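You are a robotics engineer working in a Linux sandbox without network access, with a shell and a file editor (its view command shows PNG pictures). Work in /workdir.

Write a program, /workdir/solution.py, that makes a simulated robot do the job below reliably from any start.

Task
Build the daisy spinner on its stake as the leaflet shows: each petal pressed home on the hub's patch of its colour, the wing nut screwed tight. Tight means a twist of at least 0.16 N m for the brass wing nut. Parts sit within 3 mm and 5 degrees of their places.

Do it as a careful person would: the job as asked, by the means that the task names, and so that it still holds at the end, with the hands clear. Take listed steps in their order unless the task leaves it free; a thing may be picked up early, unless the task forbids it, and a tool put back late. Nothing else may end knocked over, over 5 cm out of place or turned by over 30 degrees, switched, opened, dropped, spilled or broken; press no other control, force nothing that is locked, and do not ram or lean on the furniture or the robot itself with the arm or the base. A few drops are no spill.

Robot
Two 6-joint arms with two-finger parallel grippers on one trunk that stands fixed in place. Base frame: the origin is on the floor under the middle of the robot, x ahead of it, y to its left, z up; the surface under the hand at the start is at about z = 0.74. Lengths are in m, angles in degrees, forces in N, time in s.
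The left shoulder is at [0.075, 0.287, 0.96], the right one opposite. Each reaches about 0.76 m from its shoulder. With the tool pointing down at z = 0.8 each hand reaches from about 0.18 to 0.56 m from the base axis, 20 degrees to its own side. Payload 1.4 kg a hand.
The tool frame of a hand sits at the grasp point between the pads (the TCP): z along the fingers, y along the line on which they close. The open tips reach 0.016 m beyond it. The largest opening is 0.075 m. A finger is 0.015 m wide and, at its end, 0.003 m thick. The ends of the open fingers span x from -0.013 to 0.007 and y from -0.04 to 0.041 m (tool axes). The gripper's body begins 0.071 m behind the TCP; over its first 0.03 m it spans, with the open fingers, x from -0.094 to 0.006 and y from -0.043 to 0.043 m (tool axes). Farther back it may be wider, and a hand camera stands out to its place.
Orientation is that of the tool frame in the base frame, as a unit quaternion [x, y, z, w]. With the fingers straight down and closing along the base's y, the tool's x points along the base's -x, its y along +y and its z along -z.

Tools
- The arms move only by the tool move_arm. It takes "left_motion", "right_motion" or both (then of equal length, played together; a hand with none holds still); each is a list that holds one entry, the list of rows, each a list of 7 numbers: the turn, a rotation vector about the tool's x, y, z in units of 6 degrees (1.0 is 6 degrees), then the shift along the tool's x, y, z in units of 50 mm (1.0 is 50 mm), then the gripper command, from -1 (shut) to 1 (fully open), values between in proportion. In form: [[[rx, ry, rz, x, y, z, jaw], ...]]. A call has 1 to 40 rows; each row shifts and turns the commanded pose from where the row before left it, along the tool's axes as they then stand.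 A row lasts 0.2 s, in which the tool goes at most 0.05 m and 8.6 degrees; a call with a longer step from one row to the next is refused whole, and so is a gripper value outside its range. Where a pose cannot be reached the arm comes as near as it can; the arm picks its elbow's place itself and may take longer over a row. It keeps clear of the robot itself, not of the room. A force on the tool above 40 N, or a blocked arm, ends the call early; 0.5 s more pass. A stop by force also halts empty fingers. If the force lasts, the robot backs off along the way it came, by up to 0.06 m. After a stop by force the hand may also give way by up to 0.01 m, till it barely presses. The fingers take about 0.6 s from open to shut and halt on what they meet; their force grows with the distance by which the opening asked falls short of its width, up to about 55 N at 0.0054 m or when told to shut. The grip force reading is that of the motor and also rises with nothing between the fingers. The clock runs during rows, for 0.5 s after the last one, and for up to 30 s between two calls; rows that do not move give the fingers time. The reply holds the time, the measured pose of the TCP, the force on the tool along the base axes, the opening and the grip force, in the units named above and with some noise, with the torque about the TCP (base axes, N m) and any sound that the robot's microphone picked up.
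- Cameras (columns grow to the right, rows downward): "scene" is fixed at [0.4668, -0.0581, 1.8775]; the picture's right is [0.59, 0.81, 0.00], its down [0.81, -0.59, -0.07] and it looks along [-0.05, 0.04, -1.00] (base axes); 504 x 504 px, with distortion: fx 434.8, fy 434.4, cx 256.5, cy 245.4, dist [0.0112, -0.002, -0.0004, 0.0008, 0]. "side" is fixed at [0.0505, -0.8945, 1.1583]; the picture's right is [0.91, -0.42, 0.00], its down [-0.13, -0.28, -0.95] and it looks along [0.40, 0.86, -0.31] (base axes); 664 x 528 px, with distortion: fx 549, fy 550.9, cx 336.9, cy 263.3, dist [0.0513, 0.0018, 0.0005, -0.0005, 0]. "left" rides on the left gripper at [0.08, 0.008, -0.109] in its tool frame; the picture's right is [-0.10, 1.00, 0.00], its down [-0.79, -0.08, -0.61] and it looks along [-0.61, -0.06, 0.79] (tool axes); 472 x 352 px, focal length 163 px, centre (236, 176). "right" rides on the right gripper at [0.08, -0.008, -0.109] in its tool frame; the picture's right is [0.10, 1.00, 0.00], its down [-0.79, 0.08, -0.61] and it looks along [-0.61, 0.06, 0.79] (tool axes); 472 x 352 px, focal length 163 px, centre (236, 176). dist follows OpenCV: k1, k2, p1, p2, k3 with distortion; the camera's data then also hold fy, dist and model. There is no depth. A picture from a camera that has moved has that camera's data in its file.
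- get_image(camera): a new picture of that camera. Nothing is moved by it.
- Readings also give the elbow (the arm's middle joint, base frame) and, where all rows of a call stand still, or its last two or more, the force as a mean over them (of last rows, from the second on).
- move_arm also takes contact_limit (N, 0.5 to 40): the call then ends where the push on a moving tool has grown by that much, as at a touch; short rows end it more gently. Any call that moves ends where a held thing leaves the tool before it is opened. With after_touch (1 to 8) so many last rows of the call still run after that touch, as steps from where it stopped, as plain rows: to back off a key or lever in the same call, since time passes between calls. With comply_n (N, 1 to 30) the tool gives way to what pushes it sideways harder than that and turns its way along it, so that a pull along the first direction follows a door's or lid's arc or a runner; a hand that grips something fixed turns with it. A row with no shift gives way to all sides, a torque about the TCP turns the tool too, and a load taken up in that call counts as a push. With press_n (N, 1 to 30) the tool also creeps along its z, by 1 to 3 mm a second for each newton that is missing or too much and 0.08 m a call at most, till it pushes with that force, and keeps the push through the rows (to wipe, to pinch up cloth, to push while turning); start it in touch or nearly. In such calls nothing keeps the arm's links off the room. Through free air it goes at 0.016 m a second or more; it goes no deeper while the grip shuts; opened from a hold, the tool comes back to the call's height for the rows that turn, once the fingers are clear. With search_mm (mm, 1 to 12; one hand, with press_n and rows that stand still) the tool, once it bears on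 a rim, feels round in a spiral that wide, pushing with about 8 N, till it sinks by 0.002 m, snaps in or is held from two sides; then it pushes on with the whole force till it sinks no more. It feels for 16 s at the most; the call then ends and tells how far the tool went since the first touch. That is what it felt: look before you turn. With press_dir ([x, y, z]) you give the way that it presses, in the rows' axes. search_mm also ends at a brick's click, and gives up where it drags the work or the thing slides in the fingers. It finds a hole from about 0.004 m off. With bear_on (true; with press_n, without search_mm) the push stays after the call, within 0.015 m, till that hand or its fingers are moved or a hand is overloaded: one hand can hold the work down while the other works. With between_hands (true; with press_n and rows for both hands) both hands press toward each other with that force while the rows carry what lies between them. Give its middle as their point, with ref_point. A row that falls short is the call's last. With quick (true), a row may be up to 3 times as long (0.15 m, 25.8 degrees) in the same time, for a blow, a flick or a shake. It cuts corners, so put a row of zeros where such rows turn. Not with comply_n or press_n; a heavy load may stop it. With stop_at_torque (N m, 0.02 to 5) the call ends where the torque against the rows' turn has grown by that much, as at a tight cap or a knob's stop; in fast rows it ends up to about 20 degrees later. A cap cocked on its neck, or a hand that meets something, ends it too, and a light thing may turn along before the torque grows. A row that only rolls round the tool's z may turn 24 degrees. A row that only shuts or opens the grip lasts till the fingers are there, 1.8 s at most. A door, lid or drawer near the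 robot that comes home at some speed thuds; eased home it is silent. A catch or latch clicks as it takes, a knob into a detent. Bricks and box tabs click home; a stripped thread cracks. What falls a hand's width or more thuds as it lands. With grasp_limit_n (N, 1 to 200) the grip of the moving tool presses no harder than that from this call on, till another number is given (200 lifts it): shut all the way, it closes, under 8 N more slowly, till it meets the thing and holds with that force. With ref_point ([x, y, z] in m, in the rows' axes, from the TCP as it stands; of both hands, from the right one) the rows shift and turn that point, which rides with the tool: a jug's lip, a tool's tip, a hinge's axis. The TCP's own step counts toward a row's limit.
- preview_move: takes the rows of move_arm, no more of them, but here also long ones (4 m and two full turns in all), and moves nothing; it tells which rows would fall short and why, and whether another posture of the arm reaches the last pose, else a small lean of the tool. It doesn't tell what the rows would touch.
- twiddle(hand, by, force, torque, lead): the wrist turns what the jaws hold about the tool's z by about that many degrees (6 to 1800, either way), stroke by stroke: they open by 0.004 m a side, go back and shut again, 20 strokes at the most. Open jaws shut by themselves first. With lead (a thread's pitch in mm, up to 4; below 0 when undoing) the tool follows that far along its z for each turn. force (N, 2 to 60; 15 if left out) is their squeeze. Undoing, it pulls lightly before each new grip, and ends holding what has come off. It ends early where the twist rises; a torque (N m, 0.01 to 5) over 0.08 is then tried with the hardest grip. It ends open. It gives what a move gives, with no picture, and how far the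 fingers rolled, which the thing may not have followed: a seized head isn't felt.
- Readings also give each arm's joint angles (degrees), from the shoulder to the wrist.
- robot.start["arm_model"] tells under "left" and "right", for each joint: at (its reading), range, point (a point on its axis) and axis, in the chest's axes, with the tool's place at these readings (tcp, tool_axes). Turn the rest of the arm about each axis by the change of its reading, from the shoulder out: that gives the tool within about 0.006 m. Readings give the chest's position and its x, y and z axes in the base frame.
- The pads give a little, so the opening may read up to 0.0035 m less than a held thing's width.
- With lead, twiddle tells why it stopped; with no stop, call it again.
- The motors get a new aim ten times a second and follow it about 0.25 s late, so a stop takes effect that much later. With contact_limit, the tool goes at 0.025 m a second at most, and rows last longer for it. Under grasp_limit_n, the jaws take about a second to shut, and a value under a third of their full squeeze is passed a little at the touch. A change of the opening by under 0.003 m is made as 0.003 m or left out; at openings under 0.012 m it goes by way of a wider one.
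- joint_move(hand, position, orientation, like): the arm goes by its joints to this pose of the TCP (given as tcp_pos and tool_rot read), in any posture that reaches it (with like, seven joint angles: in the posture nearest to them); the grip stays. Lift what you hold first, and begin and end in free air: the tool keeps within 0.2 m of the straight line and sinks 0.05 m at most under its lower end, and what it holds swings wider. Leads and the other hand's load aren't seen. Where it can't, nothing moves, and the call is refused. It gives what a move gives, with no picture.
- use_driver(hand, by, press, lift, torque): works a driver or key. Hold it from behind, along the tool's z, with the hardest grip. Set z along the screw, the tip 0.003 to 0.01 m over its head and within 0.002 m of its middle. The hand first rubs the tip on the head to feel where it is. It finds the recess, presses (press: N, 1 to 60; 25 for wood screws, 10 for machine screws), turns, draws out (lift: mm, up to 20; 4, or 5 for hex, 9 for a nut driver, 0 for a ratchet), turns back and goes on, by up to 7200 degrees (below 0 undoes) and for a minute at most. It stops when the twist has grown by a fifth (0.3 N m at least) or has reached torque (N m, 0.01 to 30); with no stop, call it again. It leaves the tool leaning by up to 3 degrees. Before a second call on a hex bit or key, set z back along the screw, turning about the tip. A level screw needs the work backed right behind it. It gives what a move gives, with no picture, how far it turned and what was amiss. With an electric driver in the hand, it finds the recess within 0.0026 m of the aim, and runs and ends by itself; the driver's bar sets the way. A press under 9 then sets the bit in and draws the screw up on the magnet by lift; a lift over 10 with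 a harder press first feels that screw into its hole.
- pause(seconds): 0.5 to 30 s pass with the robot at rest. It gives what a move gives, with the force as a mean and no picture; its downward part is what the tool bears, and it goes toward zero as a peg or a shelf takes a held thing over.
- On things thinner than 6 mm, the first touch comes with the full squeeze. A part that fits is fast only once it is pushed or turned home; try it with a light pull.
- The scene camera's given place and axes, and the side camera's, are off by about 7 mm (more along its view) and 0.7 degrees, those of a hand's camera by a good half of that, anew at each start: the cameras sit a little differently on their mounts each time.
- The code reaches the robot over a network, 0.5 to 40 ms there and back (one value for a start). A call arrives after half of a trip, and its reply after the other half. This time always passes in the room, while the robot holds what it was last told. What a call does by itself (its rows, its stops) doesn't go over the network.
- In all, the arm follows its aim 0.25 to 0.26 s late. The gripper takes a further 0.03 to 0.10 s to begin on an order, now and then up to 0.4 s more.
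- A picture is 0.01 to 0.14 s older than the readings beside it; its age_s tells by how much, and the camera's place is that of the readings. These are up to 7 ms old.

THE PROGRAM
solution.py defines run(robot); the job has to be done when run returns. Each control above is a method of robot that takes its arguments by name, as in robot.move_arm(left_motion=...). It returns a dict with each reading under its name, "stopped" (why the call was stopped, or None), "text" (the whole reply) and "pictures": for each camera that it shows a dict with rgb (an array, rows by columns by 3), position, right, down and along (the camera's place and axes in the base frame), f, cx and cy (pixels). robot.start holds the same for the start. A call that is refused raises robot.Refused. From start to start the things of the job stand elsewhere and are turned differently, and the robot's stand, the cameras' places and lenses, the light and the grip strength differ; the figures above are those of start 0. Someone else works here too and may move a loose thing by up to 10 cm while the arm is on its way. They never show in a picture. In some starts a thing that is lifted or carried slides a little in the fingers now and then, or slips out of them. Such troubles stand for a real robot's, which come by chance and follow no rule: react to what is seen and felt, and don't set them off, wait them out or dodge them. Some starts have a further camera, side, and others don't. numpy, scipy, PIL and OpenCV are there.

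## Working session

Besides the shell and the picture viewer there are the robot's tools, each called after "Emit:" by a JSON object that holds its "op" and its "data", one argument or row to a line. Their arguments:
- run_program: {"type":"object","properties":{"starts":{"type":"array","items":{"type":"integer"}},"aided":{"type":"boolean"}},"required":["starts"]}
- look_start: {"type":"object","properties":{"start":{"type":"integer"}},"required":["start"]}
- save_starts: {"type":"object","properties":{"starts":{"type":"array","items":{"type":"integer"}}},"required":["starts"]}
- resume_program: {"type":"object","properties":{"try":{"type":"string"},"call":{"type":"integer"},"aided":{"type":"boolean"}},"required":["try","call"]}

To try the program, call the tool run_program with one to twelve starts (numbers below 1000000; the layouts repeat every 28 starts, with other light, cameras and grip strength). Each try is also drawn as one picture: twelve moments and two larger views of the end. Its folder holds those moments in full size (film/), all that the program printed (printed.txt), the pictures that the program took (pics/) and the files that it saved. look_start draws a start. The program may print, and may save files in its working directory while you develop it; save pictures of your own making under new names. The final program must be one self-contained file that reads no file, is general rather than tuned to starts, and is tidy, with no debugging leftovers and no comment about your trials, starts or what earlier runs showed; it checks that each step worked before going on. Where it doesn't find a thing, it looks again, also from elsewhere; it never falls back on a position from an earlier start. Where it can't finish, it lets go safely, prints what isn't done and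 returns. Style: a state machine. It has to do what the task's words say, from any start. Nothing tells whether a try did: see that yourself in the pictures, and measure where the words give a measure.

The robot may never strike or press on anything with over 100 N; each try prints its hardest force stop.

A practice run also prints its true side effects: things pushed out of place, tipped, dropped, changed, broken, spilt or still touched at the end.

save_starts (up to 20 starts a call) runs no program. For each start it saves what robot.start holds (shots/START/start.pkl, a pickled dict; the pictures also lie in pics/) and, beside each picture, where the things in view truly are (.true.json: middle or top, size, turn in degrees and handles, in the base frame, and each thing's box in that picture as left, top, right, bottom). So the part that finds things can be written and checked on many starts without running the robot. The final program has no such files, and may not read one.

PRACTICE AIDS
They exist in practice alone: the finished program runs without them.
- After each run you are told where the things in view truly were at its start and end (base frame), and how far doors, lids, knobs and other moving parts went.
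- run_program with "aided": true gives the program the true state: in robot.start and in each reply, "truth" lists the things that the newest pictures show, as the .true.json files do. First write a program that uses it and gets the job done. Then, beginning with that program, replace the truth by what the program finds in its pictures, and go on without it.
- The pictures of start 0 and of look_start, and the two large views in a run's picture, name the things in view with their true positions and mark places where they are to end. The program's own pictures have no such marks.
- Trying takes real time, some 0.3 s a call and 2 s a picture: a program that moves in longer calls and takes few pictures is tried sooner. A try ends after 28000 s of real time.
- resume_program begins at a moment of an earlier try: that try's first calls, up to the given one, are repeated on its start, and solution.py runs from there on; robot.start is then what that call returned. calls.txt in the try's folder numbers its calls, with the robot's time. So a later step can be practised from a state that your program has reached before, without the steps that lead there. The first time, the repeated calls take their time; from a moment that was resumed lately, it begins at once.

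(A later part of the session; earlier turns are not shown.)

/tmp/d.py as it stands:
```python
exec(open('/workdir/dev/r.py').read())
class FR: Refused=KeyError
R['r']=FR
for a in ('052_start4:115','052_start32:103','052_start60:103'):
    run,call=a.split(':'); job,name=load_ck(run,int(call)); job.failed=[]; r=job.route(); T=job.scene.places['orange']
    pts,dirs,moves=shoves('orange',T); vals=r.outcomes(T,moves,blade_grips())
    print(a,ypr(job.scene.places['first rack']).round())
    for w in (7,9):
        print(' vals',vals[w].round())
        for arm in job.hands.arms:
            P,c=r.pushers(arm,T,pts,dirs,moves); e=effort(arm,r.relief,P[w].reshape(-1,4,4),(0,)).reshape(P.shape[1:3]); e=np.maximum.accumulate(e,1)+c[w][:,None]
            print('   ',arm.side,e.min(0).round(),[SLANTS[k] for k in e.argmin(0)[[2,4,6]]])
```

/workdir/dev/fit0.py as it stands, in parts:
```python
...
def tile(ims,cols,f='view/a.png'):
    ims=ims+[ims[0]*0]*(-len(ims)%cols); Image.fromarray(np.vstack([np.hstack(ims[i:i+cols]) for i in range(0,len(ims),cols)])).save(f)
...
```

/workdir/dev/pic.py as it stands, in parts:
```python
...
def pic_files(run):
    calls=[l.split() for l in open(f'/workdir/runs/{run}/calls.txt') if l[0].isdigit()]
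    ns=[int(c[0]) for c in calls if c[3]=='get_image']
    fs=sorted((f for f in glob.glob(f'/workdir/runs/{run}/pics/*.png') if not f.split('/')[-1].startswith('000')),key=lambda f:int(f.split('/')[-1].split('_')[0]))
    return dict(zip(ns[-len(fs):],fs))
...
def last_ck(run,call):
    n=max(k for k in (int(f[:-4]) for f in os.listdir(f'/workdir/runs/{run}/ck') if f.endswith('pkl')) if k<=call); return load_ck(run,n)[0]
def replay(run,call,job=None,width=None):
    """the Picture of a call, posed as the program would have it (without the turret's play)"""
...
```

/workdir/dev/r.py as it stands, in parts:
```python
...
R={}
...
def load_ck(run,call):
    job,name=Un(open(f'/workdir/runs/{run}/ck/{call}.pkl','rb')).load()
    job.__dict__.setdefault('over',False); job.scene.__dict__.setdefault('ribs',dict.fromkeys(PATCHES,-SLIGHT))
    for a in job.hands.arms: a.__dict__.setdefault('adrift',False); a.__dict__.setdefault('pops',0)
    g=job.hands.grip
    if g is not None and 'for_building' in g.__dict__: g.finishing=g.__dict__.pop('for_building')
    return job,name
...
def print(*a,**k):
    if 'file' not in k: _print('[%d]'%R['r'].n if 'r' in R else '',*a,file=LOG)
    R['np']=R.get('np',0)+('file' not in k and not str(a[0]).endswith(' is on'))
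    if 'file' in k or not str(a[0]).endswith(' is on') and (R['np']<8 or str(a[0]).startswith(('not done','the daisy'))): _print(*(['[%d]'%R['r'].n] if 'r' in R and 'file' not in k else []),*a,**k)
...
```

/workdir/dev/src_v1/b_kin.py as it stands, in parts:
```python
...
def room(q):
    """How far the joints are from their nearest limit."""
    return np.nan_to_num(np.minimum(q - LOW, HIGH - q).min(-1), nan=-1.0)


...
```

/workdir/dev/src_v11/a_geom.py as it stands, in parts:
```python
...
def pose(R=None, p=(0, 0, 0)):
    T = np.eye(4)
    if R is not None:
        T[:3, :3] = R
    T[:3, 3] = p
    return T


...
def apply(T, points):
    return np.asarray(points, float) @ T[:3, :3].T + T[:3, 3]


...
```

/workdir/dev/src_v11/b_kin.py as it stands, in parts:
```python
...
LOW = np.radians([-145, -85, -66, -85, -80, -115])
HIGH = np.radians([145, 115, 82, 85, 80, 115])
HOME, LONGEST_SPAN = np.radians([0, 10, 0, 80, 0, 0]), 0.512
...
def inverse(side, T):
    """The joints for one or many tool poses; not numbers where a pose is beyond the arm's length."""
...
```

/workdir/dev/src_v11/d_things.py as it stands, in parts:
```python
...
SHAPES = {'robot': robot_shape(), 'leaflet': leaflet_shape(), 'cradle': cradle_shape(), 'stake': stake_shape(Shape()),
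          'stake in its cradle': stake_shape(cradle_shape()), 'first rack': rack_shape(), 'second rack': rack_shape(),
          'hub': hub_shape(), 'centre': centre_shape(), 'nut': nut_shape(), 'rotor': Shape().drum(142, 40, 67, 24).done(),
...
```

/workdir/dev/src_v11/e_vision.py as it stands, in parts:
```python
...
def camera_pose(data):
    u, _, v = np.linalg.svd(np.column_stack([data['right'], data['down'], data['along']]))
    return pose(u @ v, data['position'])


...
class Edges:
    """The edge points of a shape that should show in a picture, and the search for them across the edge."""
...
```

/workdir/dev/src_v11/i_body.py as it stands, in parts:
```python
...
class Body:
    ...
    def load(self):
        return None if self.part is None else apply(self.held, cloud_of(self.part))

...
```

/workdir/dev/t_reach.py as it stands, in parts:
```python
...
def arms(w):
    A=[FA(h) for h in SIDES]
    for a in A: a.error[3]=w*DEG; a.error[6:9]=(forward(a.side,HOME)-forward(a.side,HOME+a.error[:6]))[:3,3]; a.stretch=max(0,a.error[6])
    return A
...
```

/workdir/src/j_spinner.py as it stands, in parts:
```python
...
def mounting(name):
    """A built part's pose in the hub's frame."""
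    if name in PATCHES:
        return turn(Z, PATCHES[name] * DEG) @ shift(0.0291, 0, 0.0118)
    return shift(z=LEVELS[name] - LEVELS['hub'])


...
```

View /workdir/view/a.png

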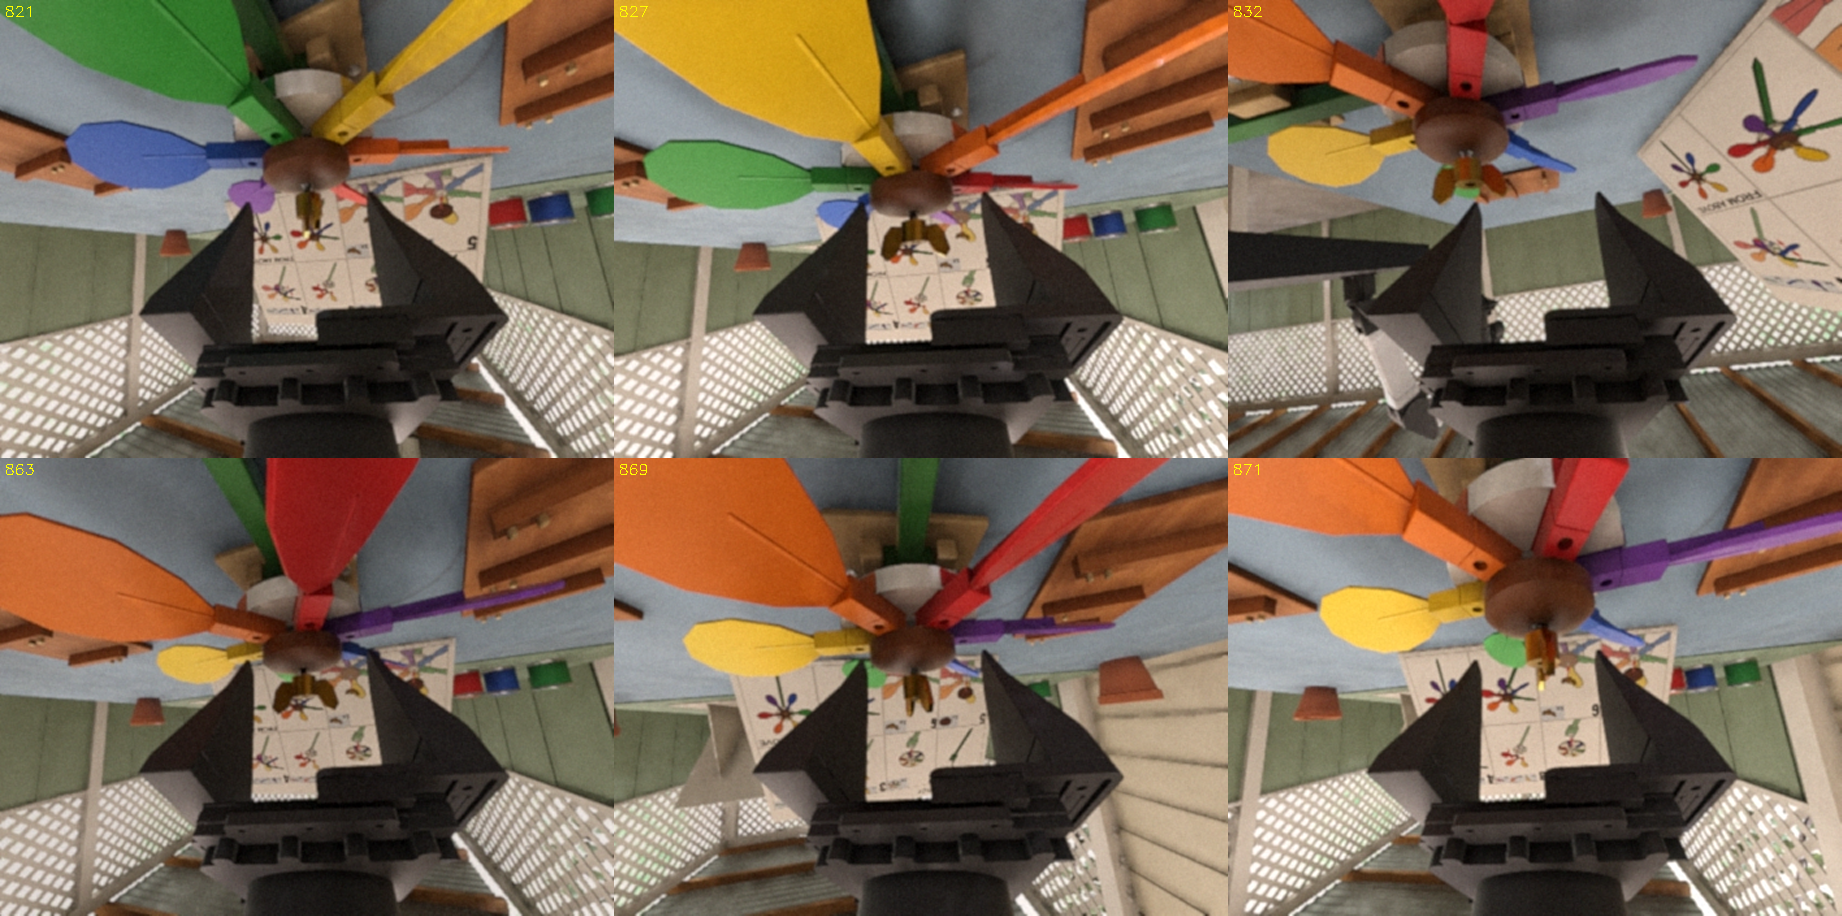

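```bash
cd /workdir && python3 - <<'EOF'
exec(open('/workdir/dev/r.py').read())
class FR: Refused=KeyError
R['r']=FR
for run,cs in (('070_start222',(749,769,771,787,789)),('071_start82',(815,825,831,849,855,861,867,871))):
  for c in cs:
    job,n=load_ck(run,c); a=job.hands.arms[0]
    print(run[:3],c,n,'q',(a.joints/DEG).round(0),'room %.1f'%(a.room(a.joints)/DEG),'tip',(apply(a.pose,TIP*Z)*1000).round(),'pitch %.0f'%(math.acos(-a.pose[2,2])/DEG),'cmd-q',((inverse('left',a.command)-a.joints)/DEG).round(1),'bias',(a.bias/DEG).round(1),'F',a.force.round(),job.hands.nut_pitch and round(job.hands.nut_pitch/DEG))
    if c==771: print(a.reply['text'][:900])
print(LOW/DEG,HIGH/DEG,LONGEST_SPAN,a.stretch)
EOF
cat src/b_kin.py
```

```text
070 749 carry q [-51.  64. -43.  59.  18. -45.] room 11.6 tip [379. -95. 791.] pitch 23 cmd-q [-0.3 -2.6  2.1 -1.3  0.5 -0.4] bias [ 0.  -0.9  1.5 -1.1  0.2 -0.1] F [ 1. -2. -1.] None
070 769 choose q [-27.  68. -64.  72.  -1.   2.] room -0.8 tip [511.  56. 853.] pitch 21 cmd-q [-0.4 -4.6  6.3 -4.4  0.1 -0.4] bias [-0.1 -2.   2.  -2.   0.3 -0.1] F [ 2. -1.  0.] None
070 771 recover q [-29.  36.   1.  16.   8.  -8.] room 37.3 tip [507.  64. 870.] pitch 45 cmd-q [-0. -0.  0.  0.  0. -0.] bias [-0.1 -2.   2.  -2.   0.3 -0.1] F [-2.  0. -1.] None
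time_s: 984.5
left_tcp_pos: [0.5217, 0.0654, 0.8614]
left_tool_rot: [0.148, 0.934, -0.038, 0.324]
left_wrist_force: [-1.8, 0.4, -0.6]
left_moment: [-0.02, 0.01, 0.01]
left_gripper_width: 0.0747
left_grip_force: 0.0
left_joint angles: [28.8, 35.7, 0.0, 90.5, 16.4, 98.0, 8.1]
left_elbow: [0.2121, 0.216, 1.1741]
right_tcp_pos: [0.2019, -0.5514, 0.9704]
right_tool_rot: [0.502, 0.865, -0.004, 0.004]
right_wrist_force: [1.0, 0.1, 0.4]
right_moment: [0.02, 0.02, 0.0]
right_gripper_width: 0.0538
right_grip_force: 0.0
right_joint angles: [-60.4, 12.7, 0.0, 92.6, 74.2, 90.2, -0.2]
right_elbow: [0.0981, -0.3681, 1.218]
left joints allow a turn about the tool's z of: [130.0, -110.0]
chest position: [0.0001, -0.0002, 0.96]
chest axes: [[1.0, 0.0, 0.0], [0.0, 1.0, 0.0], [0.0, 0.0, 1.0]]
stops so far: 1
stopped in row 19 (left hand): the arm was blocked (hand on something outside); the commanded pose i
070 787 run_nut q [-22.  67. -58.  72. -28.  62.] room 1.6 tip [515.  54. 839.] pitch 33 cmd-q [ 0.4 -0.8  5.9 -1.6 -0.4  0.4] bias [ 0.1 -0.4  1.8 -0.5  0.2  0.1] F [ 2. -1. -0.] 32
070 789 recover q [-30.  50. -20.  40.  13. -22.] room 37.2 tip [498.  58. 825.] pitch 31 cmd-q [ 0.5  0.9  0.  -0.7  1.  -0.4] bias [ 0.3 -0.1  1.6 -0.7  0.4  0. ] F [-2.  2. -1.] 32
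071 815 choose q [-28.  44. -21.  40.   1.   1.] room 36.6 tip [526.  54. 880.] pitch 34 cmd-q [ 0.  -0.7 -1.1  0.5  0.2 -0.1] bias [ 0.2  0.  -0.5 -0.  -0.1  0.1] F [ 0.  1. -0.] None
071 825 run_nut q [-18.  68. -52.  70. -42.  72.] room 4.6 tip [525.  50. 821.] pitch 44 cmd-q [ 0.3  0.2 -0.6 -0.  -0.2  0.3] bias [ 0.2  0.4 -0.6 -0.1  0.   0.1] F [ 2. -1.  0.] 44
071 831 tighten q [-18.  70. -58.  71. -42.  70.] room 1.7 tip [532.  46. 826.] pitch 44 cmd-q [ 0.  -1.4  2.2 -1.3  0.1  0.1] bias [ 0.1  0.4 -0.8  0.1 -0.   0.1] F [ 2. -0.  0.] 44
071 849 run_nut q [-18.  64. -43.  66. -43.  73.] room 11.1 tip [512.  52. 821.] pitch 44 cmd-q [ 0.1  0.1 -0.6  0.2 -0.3  0.5] bias [ 0.1  0.2 -0.3 -0.  -0.   0. ] F [ 1. -0. -0.] 44
071 855 run_nut q [-18.  68. -51.  70. -42.  74.] room 5.2 tip [520.  50. 819.] pitch 44 cmd-q [ 0.  -0.4  0.2 -0.1 -0.4  0.2] bias [-0.   0.2 -0.5  0.3 -0.  -0.1] F [ 2. -1. -1.] 44
071 861 run_nut q [-18.  68. -52.  71. -43.  74.] room 4.7 tip [520.  50. 818.] pitch 44 cmd-q [ 0.  -0.8  0.9 -0.8 -0.4  0. ] bias [-0.   0.2 -0.4  0.2 -0.1 -0. ] F [ 3. -1.  0.] 44
071 867 run_nut q [-18.  75. -65.  78. -42.  73.] room -1.1 tip [521.  48. 812.] pitch 43 cmd-q [ 0.2 -0.5 -1.7 -0.1 -0.5  0.7] bias [-0.1  0.4 -0.7  0.3  0.1  0. ] F [ 2. -1. -1.] 44
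071 871 recover q [-30.  49. -15.  22.  19. -20.] room 41.3 tip [558.  49. 828.] pitch 43 cmd-q [ 0.  -0.8 -0.4 -0.  -0.2  0.1] bias [-0.1  0.3 -0.9  0.5  0.1 -0.2] F [ 1. -0. -0.] 44
[-145.  -85.  -66.  -85.  -80. -115.] [145. 115.  82.  85.  80. 115.] 0.512 0.0
# -------------------------------------------------------------- kinematics
# Joints here: turret, shoulder, elbow, wrist pitch, wrist swing, roll; all
# zero with the upper arm upright and the forearm and tool pointing ahead.

SIDES = {'left': 1, 'right': -1}
TURRET, TRUNK = np.array([0.06, 0.3, 0.96]), 0.075
SHOULDER_OUT, UPPER_ARM, FOREARM, WRIST = 0.02, 0.264, (0.245, 0.06), 0.074
WRIST_TO_TCP, WRIST_MOTOR = np.array([0.044, 0.0, 0.1663]), 0.08
TOOL_AT_ZERO = np.array([[0.0, 0, 1], [0, 1, 0], [-1, 0, 0]])
LOW = np.radians([-145, -85, -66, -85, -80, -115])
HIGH = np.radians([145, 115, 82, 85, 80, 115])
HOME, LONGEST_SPAN = np.radians([0, 10, 0, 80, 0, 0]), 0.512


def links(side, q):
    """Each joint's place and axis, and the tool's pose."""
    R = rot(Z * q[0])
    places = [TURRET * (1, SIDES[side], 1)]
    axes = [Z, R[:, 1], R[:, 1], R[:, 1]]
    places.append(places[-1] + R[:, 0] * SHOULDER_OUT)
    for angle, link in zip(q[1:4], ((0, 0, UPPER_ARM), (FOREARM[0], 0, FOREARM[1]), (WRIST, 0, 0))):
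        R = R @ rot(Y * angle)
        places.append(places[-1] + R @ link)
    axes.append(R[:, 2])
    R = R @ rot(Z * q[4])
    axes.append(R[:, 0])
    places.append(places[-1])
    R = R @ rot(X * q[5]) @ TOOL_AT_ZERO
    return np.array(places), np.array(axes), pose(R, places[-1] + R @ WRIST_TO_TCP)


def forward(side, q):
    return links(side, q)[2]


def inverse(side, T):
    """The joints for one or many tool poses; not numbers where a pose is beyond the arm's length."""
    w = T[..., :3, 3] - T[..., :3, :3] @ WRIST_TO_TCP - TURRET * (1, SIDES[side], 1)
    turret = np.arctan2(w[..., 1], w[..., 0])
    M = T[..., :3, :3] @ TOOL_AT_ZERO.T
    c, s = np.cos(turret)[..., None], np.sin(turret)[..., None]
    ahead, aside = c * M[..., 0, :] + s * M[..., 1, :], c * M[..., 1, :] - s * M[..., 0, :]
    swing = np.arcsin(np.clip(aside[..., 0], -1, 1))
    pitch = np.arctan2(-M[..., 2, 0], ahead[..., 0])
    roll = np.arctan2(-aside[..., 2], aside[..., 1])
    out = np.hypot(w[..., 0], w[..., 1]) - SHOULDER_OUT - WRIST * np.cos(pitch)
    up = w[..., 2] + WRIST * np.sin(pitch)
    fore = math.hypot(*FOREARM)
    c = (out * out + up * up - UPPER_ARM ** 2 - fore ** 2) / (2 * UPPER_ARM * fore)
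    bend = np.arccos(np.where(abs(c) <= 1, c, np.nan))
    shoulder = np.arctan2(out, up) - np.arctan2(fore * np.sin(bend), UPPER_ARM + fore * c)
    elbow = bend - math.atan2(*FOREARM)
    return np.stack([turret, shoulder, elbow, wrap(pitch - shoulder - elbow), swing, roll], -1)


def span_of(q):
    """The distance from the shoulder to the wrist."""
    fore = math.hypot(*FOREARM)
    return np.sqrt(UPPER_ARM ** 2 + fore ** 2 + 2 * UPPER_ARM * fore * np.cos(q[..., 2] + math.atan2(*FOREARM)))


def elbow_gap(side, q):
    """The distance from the elbow to the trunk."""
    out = SHOULDER_OUT + UPPER_ARM * np.sin(q[..., 1])
    x, y = TURRET[0] + out * np.cos(q[..., 0]), TURRET[1] + SIDES[side] * out * np.sin(q[..., 0])
    return np.hypot(np.maximum(0, x - TRUNK), np.maximum(0, y - TRUNK))


def jacobian(side, q):
    """Turn and shift of the tool, in its own axes, for a turn of each joint."""
    places, axes, T = links(side, q)
    R = T[:3, :3]
    return np.vstack([(axes @ R).T, (np.cross(axes, T[:3, 3] - places) @ R).T])
```

```bash
cd /workdir && cat > dev/t_82.py <<'EOF'
exec(open('/workdir/dev/r.py').read())
class FR: Refused=KeyError
R['r']=FR
run='071_start82'; ims=[]
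for c in (821,827,832,863,869,871):
    job=last_ck(run,c-1); p=replay(run,c,job); im=np.clip(p.rgb,0,255).astype(np.uint8).copy()
    im=cv2.resize(im[:230],None,fx=2,fy=2,interpolation=cv2.INTER_CUBIC)
    H=pose(job.scene.places['hub'][:3,:3],(0.5262,0.055,0.777))
    for sh,T,col in ((SHAPES['cradle'],job.scene.places['cradle'],(0,255,0)),(SHAPES['centre'],H@mounting('centre'),(255,0,255)),(SHAPES['leaflet'],job.scene.places['leaflet'],(255,0,0)),(SHAPES['second rack'],job.scene.places['second rack'],(0,0,255)),(SHAPES['first rack'],job.scene.places['first rack'],(0,0,255))):
        for u in Edges(sh,T,p).pixels: cv2.circle(im,tuple(((u+0.5)*2).astype(int)),1,col,-1)
    cv2.putText(im,str(c),(4,16),0,0.6,(255,255,255),2); ims.append(im)
tile(ims,2)
EOF
python3 dev/t_82.py
```

```text
(no output)
```

View /workdir/view/a.png

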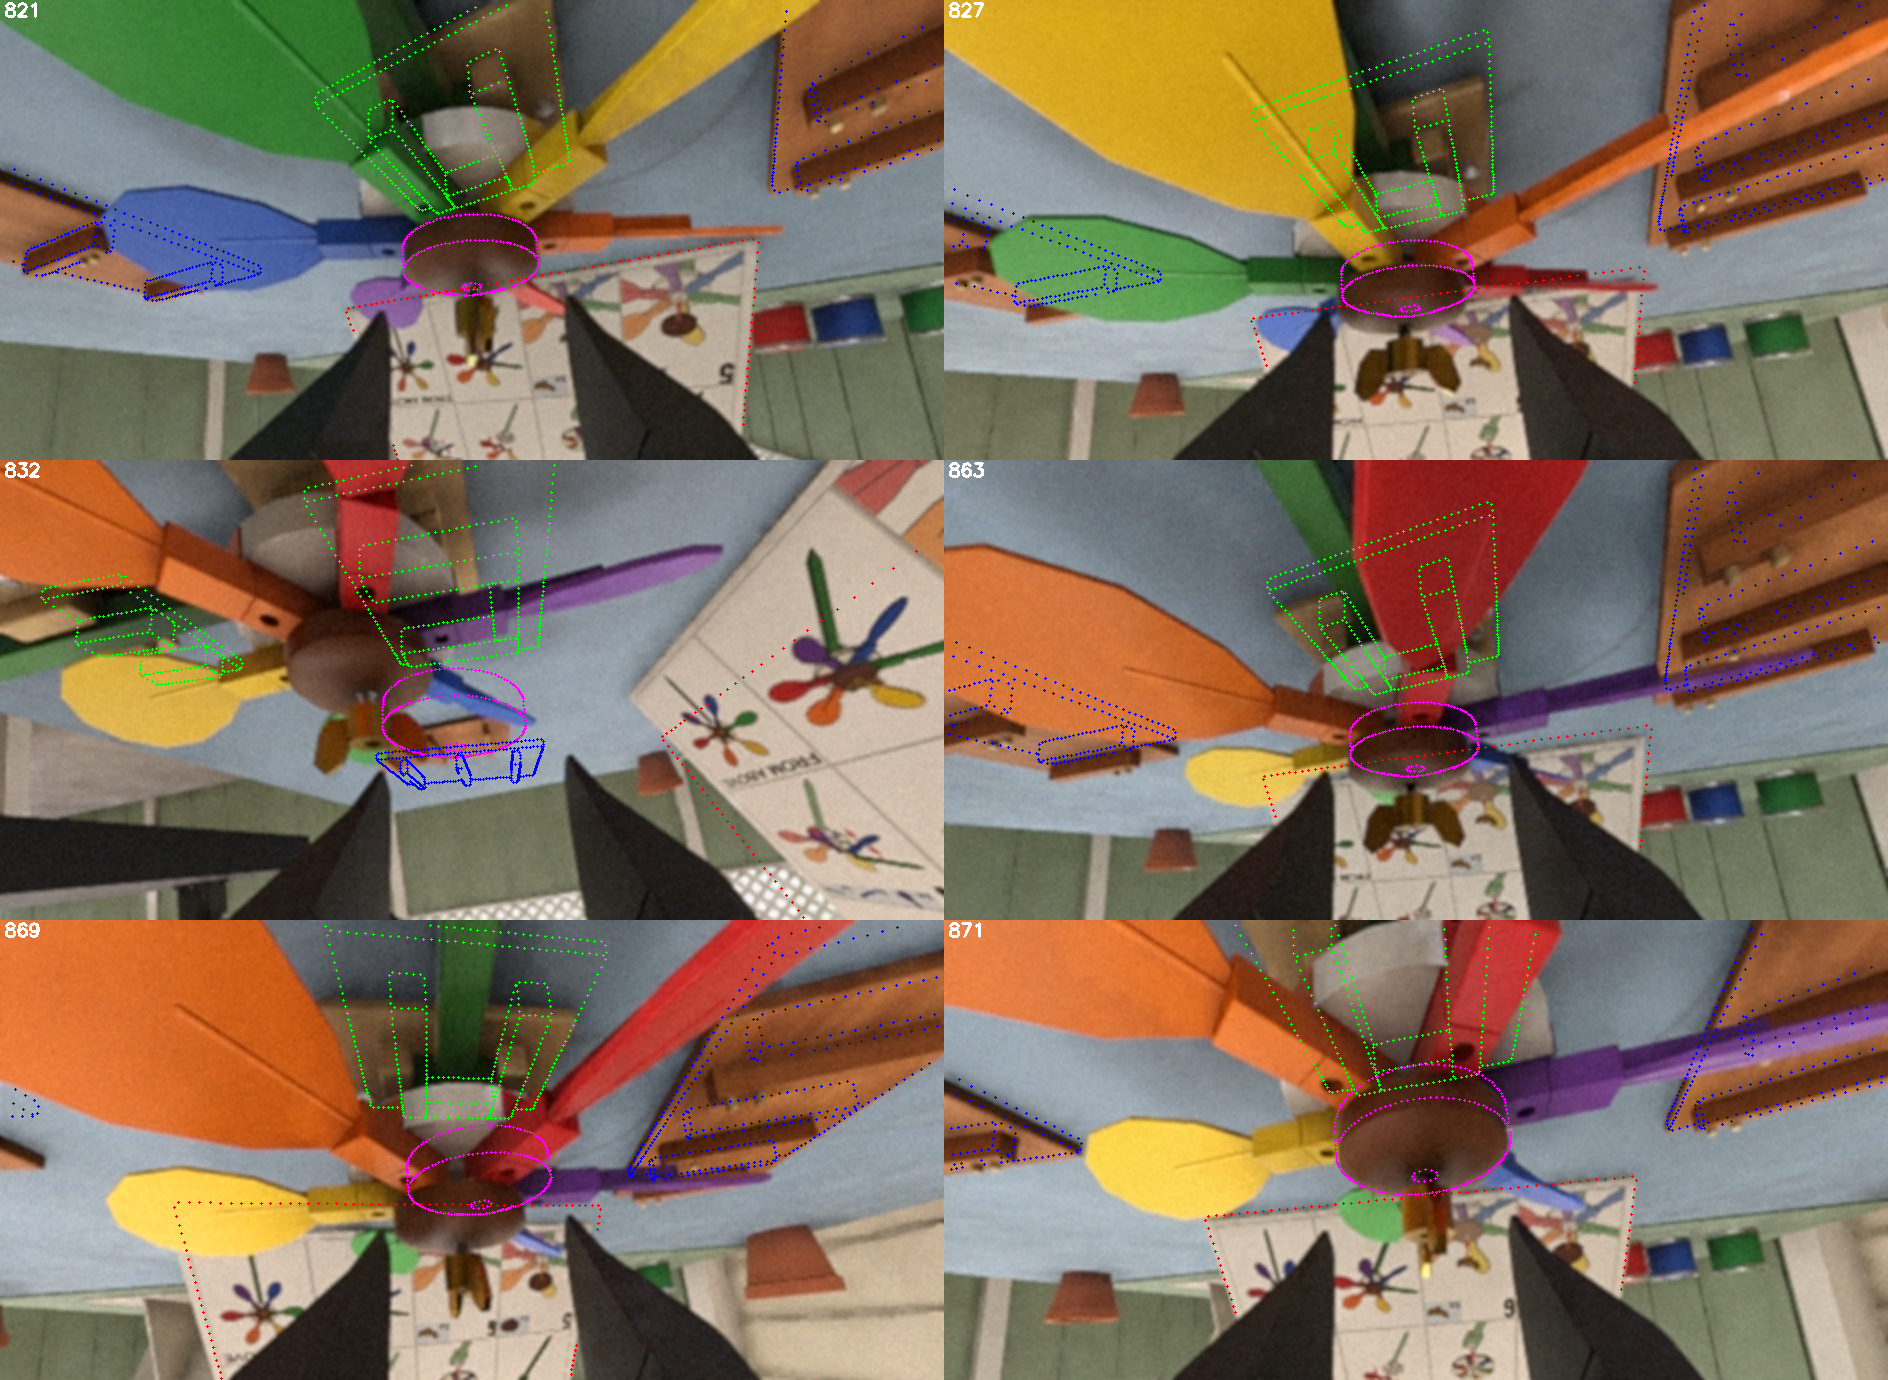

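```bash
cd /workdir; python3 - <<'EOF'
exec(open('/workdir/dev/r.py').read())
class FR: Refused=KeyError
R['r']=FR
run='071_start82'; F=pic_files(run)
calls={int(l.split()[0]):l for l in open(f'/workdir/runs/{run}/calls.txt') if l[0].isdigit()}
for c in range(819,872):
    if c in F and 'left' in F[c]:
        d=json.load(open(F[c][:-4]+'.json')); T=camera_pose(d)@inv(MOUNTS['left']); print(c,'age',d.get('age_s'),'q',(inverse('left',T)/DEG).round(1))
D=np.loadtxt(f'/workdir/runs/{run}/ck/droop.txt')
for r in D:
    if r[0] in (820,826,850,856,862,868,870): print(int(r[0]),'want',(r[2:8]/DEG).round(1),'got',(r[20:26]/DEG).round(1))
for c in range(824,829): print(calls[c][:110].strip())
EOF
```

```text
821 age 0.033 q [-29.   41.    1.1  11.3   8.   -8.8]
827 age 0.05 q [-30.4  42.1   0.4  13.1  14.5 -15.3]
832 age 0.037 q [-18.1  70.5 -58.4  71.5 -42.1  69.7]
842 age 0.028 q [-34.3  42.8 -12.   30.   27.3 -32.2]
845 age 0.042 q [-33.5  42.4  -2.8  20.4  27.  -31.8]
851 age 0.04 q [-30.2  38.8   5.1   9.5  11.1 -11.4]
857 age 0.043 q [-33.7  45.   -7.6  23.2  27.8 -33.2]
863 age 0.033 q [-30.5  40.6   3.   11.3  13.7 -14.6]
869 age 0.042 q [-33.8  48.6 -13.9  28.1  30.4 -36.9]
871 age 0.043 q [-30.3  49.4 -14.7  22.2  18.7 -20.5]
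820 want [-28.8  41.2   0.8  11.2   8.1  -8.4] got [-29.   40.9   1.2  11.3   8.   -8.7]
826 want [-30.3  42.1  -1.1  13.5  14.4 -15.4] got [-30.4  42.    0.6  13.   14.6 -15.3]
850 want [-30.3  38.7   5.3   9.7  11.1 -11.7] got [-30.2  38.7   5.2   9.5  11.  -11.4]
856 want [-33.7  45.   -7.2  23.2  28.  -33.1] got [-33.7  44.9  -7.4  23.2  27.9 -33.1]
862 want [-30.6  41.    1.3  12.1  13.8 -14.7] got [-30.6  40.6   3.2  11.2  13.7 -14.6]
868 want [-33.8  48.9 -15.8  29.8  30.4 -37.2] got [-33.8  48.5 -13.7  28.   30.4 -36.8]
870 want [-30.5  48.7 -14.6  21.9  18.8 -20.5] got [-30.3  49.3 -14.6  22.1  18.7 -20.4]
824 1023.9 s move_arm
825 1025.0 s move_arm
826 1028.2 s move_arm
827 1028.2 s get_image
828 1029.8 s move_arm
```

```bash
cd /workdir && grep -n "^def \|^class \|    def " src/g_plan.py | tr '\n' ';' | sed 's/  */ /g'; echo; sed -n '/^def effort/,/^def repeats/p;/    def finish/,/    def best_slide/p' src/g_plan.py | head -190
```

```text
15:def cells_of(points):;19:def top_view(shape, T):;21: def span(corners):;40:def tile_of(name, place):;45:def cloud_of(name):;50:def hand_clouds(*openings):;59:class Relief:;62: def __init__(self, places, fence=None, floor=TABLE):;75: def dips(self, points):;79: def depths(self, poses, points, margins):;92: def lack(self, poses, openings, grades, load=None):;103:def covers(upper, lower, places):;115:def strain(arm, poses):;123:def effort(arm, relief, poses, openings):;136:def raised(side, q, up, back):;148:def ways(arm, relief, goal, load=None):;168:def tool_pose(yaw, pitch, tips=(0, 0, 0)):;173:def outward(arm, point):;178:def leaning(arm, point, lean, yaw, pitch=0, roll=0):;185:class Grip:;195: def release(self):;203:def overturned(name, T):;208:def grips_for(name, over=False):;214: def add(T, opening, width, *rest):;219: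 def tool(yaw, pitch, *tips):;252:def backed(tools):;260:def blade_grips():;279:def kind_of(name):;283:def set_down(name, T):;288:def at_rest(name, T):;299:def rests_for(name, over=False):;301: def resting(*options):;313:def free_frames(name, rest, relief):;320:def topplings(name, relief):;331:def stances(name, T, relief, skews=SKEWS[0]):;357:def repeats(arm, poses, failed):;373:def shoves(name, T):;379: def straight(point, direction, cost):;394:class Route:;400: def __init__(self, name, over, arms, places, off_table=None, goals=(), goal_places=None, failed=()):;407: def efforts(self, arm, relief, poses, grips, letting_go=False):;418: def finishing(self, arm, grips):;424: def find_rests(self):;447: def relaying(self, arm):;451: def takes(self, T, options):;463: def can_take(self, T):;466: def best_take(self, T, aside):;485: def pushers(self, arm, T, points, directions, moves, level):;501: def awkwardness(self, poses):;506: def gripping(self, poses):;510: def pinching(self, arm, tools):;515: def drawing(self, poses, grips):;523: def landed(self, T, moves):;531: def outcomes(self, T, moves, pinches=()):;547: def best_slide(self, T):;555: def consider(arm, poses, costs, efforts, moves, values, grips=None):;574: def rough_drops(self):;582: def best_put(self, arm, grip, aside):;584: def relay(drops, costs, rests):;603:def free_spots(relief, count=48):;
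def effort(arm, relief, poses, openings):
    """What it costs to bring the hand to each of these poses from above."""
    costs = strain(arm, poses)
    near = np.isfinite(costs)
    short = relief.lack(poses[near], openings, (TIGHT, FAIR, AMPLE)) > 0
    costs[near] += np.where(short[:, 0], np.inf, 3.0 * short[:, 1] + short[:, 2])
    # The robot keeps the hand off its own body by the readings, not by where the hand truly is.
    near = np.isfinite(costs) & (poses[:, 0, 3] + np.minimum(0, poses[:, 0, :3] @ EYE) < 0.25)
    as_read = np.array([forward(arm.side, q) for q in arm.solve(poses[near])]).reshape(-1, 4, 4)
    costs[near] += np.where(ROBOT_ALONE.lack(as_read, openings, (FAIR,))[:, 0] > 0, np.inf, 0)
    return costs


def raised(side, q, up, back):
    """The joints with the tool higher and nearer to the turret, and the wrist bent as before."""
    q = q.copy()
    goal = forward(side, q)[:3, 3] + (-back * math.cos(q[0]), -back * math.sin(q[0]), up)
    for _ in range(4):
        T = forward(side, q)
        J = T[:3, :3] @ jacobian(side, q)[3:, 1:3]
        q[1:3] += np.linalg.solve(J.T @ J + 1e-4 * np.eye(2), J.T @ (goal - T[:3, 3]))
        q[1:3] = np.clip(q[1:3], LOW[1:3] + 3 * DEG, HIGH[1:3] - 3 * DEG)
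    return q


def ways(arm, relief, goal, load=None):
    """Ways from where the arm stands to a posture that touch nothing, the shortest and roomiest first."""
    start, found = arm.joints, []
    lifts = ((0, 0), (0.03, 0), (0.07, 0.01), (0.12, 0.04), (0.06, -0.05), (0.18, 0))
    for first, second in [(a, b) for a in lifts for b in lifts if a == b or (0, 0) in (a, b)]:
        stops = [start, raised(arm.side, start, *first), raised(arm.side, goal, *second), goal]
        way = [q for a, b in zip(stops, stops[1:]) if abs(a - b).max() > 1e-3 for q in arm.arc(b, a)] or [goal]
        steps = np.array([start] + way)
        samples = np.vstack([steps[:-1] + s * np.diff(steps, axis=0) for s in (0.25, 0.5, 0.75, 1)])
        lack = relief.lack(np.array([arm.true_pose(q, 0) for q in samples]), (arm.width, arm.opening), (TIGHT, PASSING), load)
        ends = relief.lack(np.array([arm.pose, arm.true_pose(goal, 0)]), (arm.width, arm.opening), (TIGHT, PASSING), load)
        if lack[:, 0].max() <= max(0, ends[0, 0]):
            found.append((len(way) + 60 * np.maximum(lack[:, 1], 0).sum() + 1500 * max(0, lack[:, 1].max() - max(0, *ends[:, 1])), way))
            if lack[:, 1].max() <= 0 and first == second:
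                break
    return [way for _, way in sorted(found, key=lambda option: option[0])]


# ------------------------------------------------------- grips and regrips

def tool_pose(yaw, pitch, tips=(0, 0, 0)):
    """The tool's pose with its fingertips at a point. With no yaw and a positive pitch they lean ahead, along x."""
    return pose(rot(Z * yaw) @ rot(-Y * pitch) @ np.diag([-1.0, 1, -1]), tips) @ shift(-0.7 * MM, 0, -TIP)


def outward(arm, point):
    """The heading from the arm's turret to a point."""
    return heading(point - TURRET * (1, SIDES[arm.side], 1))


def leaning(arm, point, lean, yaw, pitch=0, roll=0):
    """The tool's axes, turned by some degrees from upright and then leant so that the fingers point away from the turret."""
    return (rot(Z * outward(arm, point)) @ rot(-Y * lean * DEG) @ rot(Z * yaw * DEG) @ rot(X * roll * DEG)
            @ tool_pose(0, pitch * DEG)[:3, :3])


@dataclass
class Grip:
    """A way to hold a part: the tool's pose in the part's frame, and the opening (m) before and after shutting."""
    pose: np.ndarray
    opening: float
    width: float
    force: float
    cost: float
    finishing: bool = False

    @property
    def release(self):
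        return min(self.opening - 0.001, self.width + 0.0085)


# How a petal rests on the table, the right way up and overturned.
PETAL_RESTS = {False: turn(X, -13 * DEG), True: turn(Y, 2.5 * DEG) @ turn(X, 159 * DEG)}


def overturned(name, T):
    return bool(name in PATCHES and (T @ BLADE)[2, 2] < 0)


@functools.lru_cache(None)
def grips_for(name, over=False):
    if over:
        return [replace(grip, pose=OVER @ grip.pose, finishing=grip.pose[0, 2] > 0.55 and grip.pose[0, 3] < 0.01)
                for grip in grips_for(name)]
    grips = []

    def add(T, opening, width, *rest):
        fingers, palm = (SHAPES[name].distance(apply(T, cloud)).min() for cloud in hand_clouds(opening))
        if fingers > 1 * MM and palm > 5 * MM:
            grips.append(Grip(T, opening * MM, width * MM, *rest))

    def tool(yaw, pitch, *tips):
        return tool_pose(yaw * DEG, pitch * DEG, np.array(tips) * MM)

    if name == 'nut':
        for yaw in (90, 270):
            for pitch in range(-130, 131, 10):
                ahead = pitch - math.copysign(90, pitch)
                # A fingertip that leans ahead gets down to a lying nut's wing with its corner only.
                lean, cornered = min(abs(ahead), 45) * DEG, 15 < ahead < 55
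                add(tool(yaw, pitch, 0, 0, 17 + 1.5 * cornered) @ shift(z=(7 - 5.3 * math.sin(lean)) / math.cos(lean) * MM),
                    58, 45.2, 20, 0.5 + 5 * cornered)
        for yaw in (0, 180):
            for pitch in (-27, -15, 0, 12, 24, 36):
                add(tool(yaw, pitch, 0, 0, 4 + abs(pitch) / 24), 31, 16.5, 30, (pitch / 25) ** 2, pitch > -20)
                for side in (0, 180):
                    behind = 5 * math.tan((22 - pitch) * DEG) * math.cos(yaw * DEG)
                    add(turn(Z, side * DEG) @ turn(X, -90 * DEG) @ tool(yaw, pitch, -behind, -9, -4.5), 38, 15, 20, 4 + (pitch / 25) ** 2)
    elif name in PATCHES:
        for yaw in (0, 180):
            for pitch in (-25, -12, 0, 12, 24, 36, 44, 50):
                for x, opening, cost in ((1, 28, 0), (1, 22, 1.5), (13, 28, 0.3), (24, 28, 0.5), (24, 22, 2), (11, 42, 1)):
                    add(tool(yaw, pitch, x, 0, 5 + abs(pitch) / 46), opening, 13.3, 200, cost + (pitch / 35) ** 2, x == 1 and -20 < pitch < 40)
    else:
        for yaw in range(0, 360, 30):
            for pitch in (-25, -15, 0, 14, 28, 40, 48):
                if name == 'hub':
                    add(tool(yaw, pitch, 0, 0, 16 + abs(pitch) / 40), 31, 23, 30, (pitch / 30) ** 2 + (0.5 if yaw % 60 else 0), -20 < pitch < 45)
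                else:
                    for opening, cost in ((70, 0), (64, 1.5)):
                        add(tool(yaw, pitch, 0, 0, 4 + abs(pitch) / 40), opening, 53.5, 30, cost + (pitch / 35) ** 2, -20 < pitch < 45)
    return grips


def backed(tools):
    """Poses of the tool that are drawn back, level, till the fingertips are clear of what they held."""
    tools = np.array(tools)
    tools[..., :3, 3] -= 0.022 * unit(tools[..., :3, 2] * (1, 1, 0))
    return tools


@functools.lru_cache(None)
def blade_grips():
    """Grips on the faces of a lying petal's blade, with one fingertip slid under its raised edge."""
    shape, rest, grips = SHAPES[ORDER[1]], set_down(ORDER[1], PETAL_RESTS[False]), []
    fingers, steps = hand_clouds(round(PINCH / MM))[0], np.arange(0.04, 0, -0.001)
    fingers, own = fingers[fingers[:, 2] > -0.02], Relief({ORDER[1]: rest})
    for yaw in range(170, 290, 7):
        for pitch in (57, 60, 63):
            for spin in (80, 90, -90, -100):
                T = tool_pose(yaw * DEG, pitch * DEG) @ turn(Z, spin * DEG)
                tip, ahead = apply(T, (0, -0.01 * np.sign(T[2, 1]), TIP)), unit(T[:3, 2] * (1, 1, 0))
                T = shift(0.085 - tip[0], 0.009 - tip[1], TABLE + 0.0005 - apply(T, fingers)[:, 2].min()) @ T
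                poses = [inv(rest) @ shift(*-step * ahead) @ T for step in steps]
                free = np.logical_and.accumulate([shape.distance(apply(P, fingers)).min() > 0.3 * MM for P in poses])
                depth = (own.dips((0.085, 0.009, TABLE + 0.001) - steps[free, None] * ahead) > 0).sum()
                if depth >= 8:
                    grips.append(Grip(poses[free.sum() - 1], PINCH, 0.002, 7, max(2, 14 - depth)))
    return grips


def kind_of(name):
    return 'petal' if name in PATCHES else name


def set_down(name, T):
    """A pose raised or lowered till the thing stands on the table."""
    return shift(z=TABLE - apply(T, SHAPES[name].hull)[:, 2].min()) @ T


def at_rest(name, T):
    """The pose of a thing that lies on the bare table about as it does at T."""
    R, pivot = rot(Z * heading(T[:3, 0])), SHAPES[name].middle
    if name == 'nut' and T[2, 2] < 0.7:
        R = frame(T[:3, 2] * (1, 1, 0), T[:3, 0])[:3, :3]
    elif name in PATCHES:
        R, pivot = R @ PETAL_RESTS[overturned(name, T)][:3, :3], PETAL_TIP if T[2, 0] < -0.6 else pivot
    return set_down(name, pose(R, apply(T, pivot) - R @ pivot))


@functools.lru_cache(None)
def rests_for(name, over=False):
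    """How a part can rest on the table, about the origin, and from which poses it settles into that (with a cost)."""
    def resting(*options):
        poses = [(set_down(name, T @ shift(-SHAPES[name].middle[0])), cost) for T, cost in options]
        return poses[0][0], poses

    if name == 'nut':
        return [resting(*((turn(X, angle * DEG), (angle / 16) ** 2) for angle in (0, 10, -10, 19, -19, 27, -27))),
                resting((turn(X, 90 * DEG), 1))]
    if name in PATCHES:
        return [resting((PETAL_RESTS[over], 0), (turn(X, over * math.pi), 0.3))]
    return [resting((np.eye(4), 0))]
```

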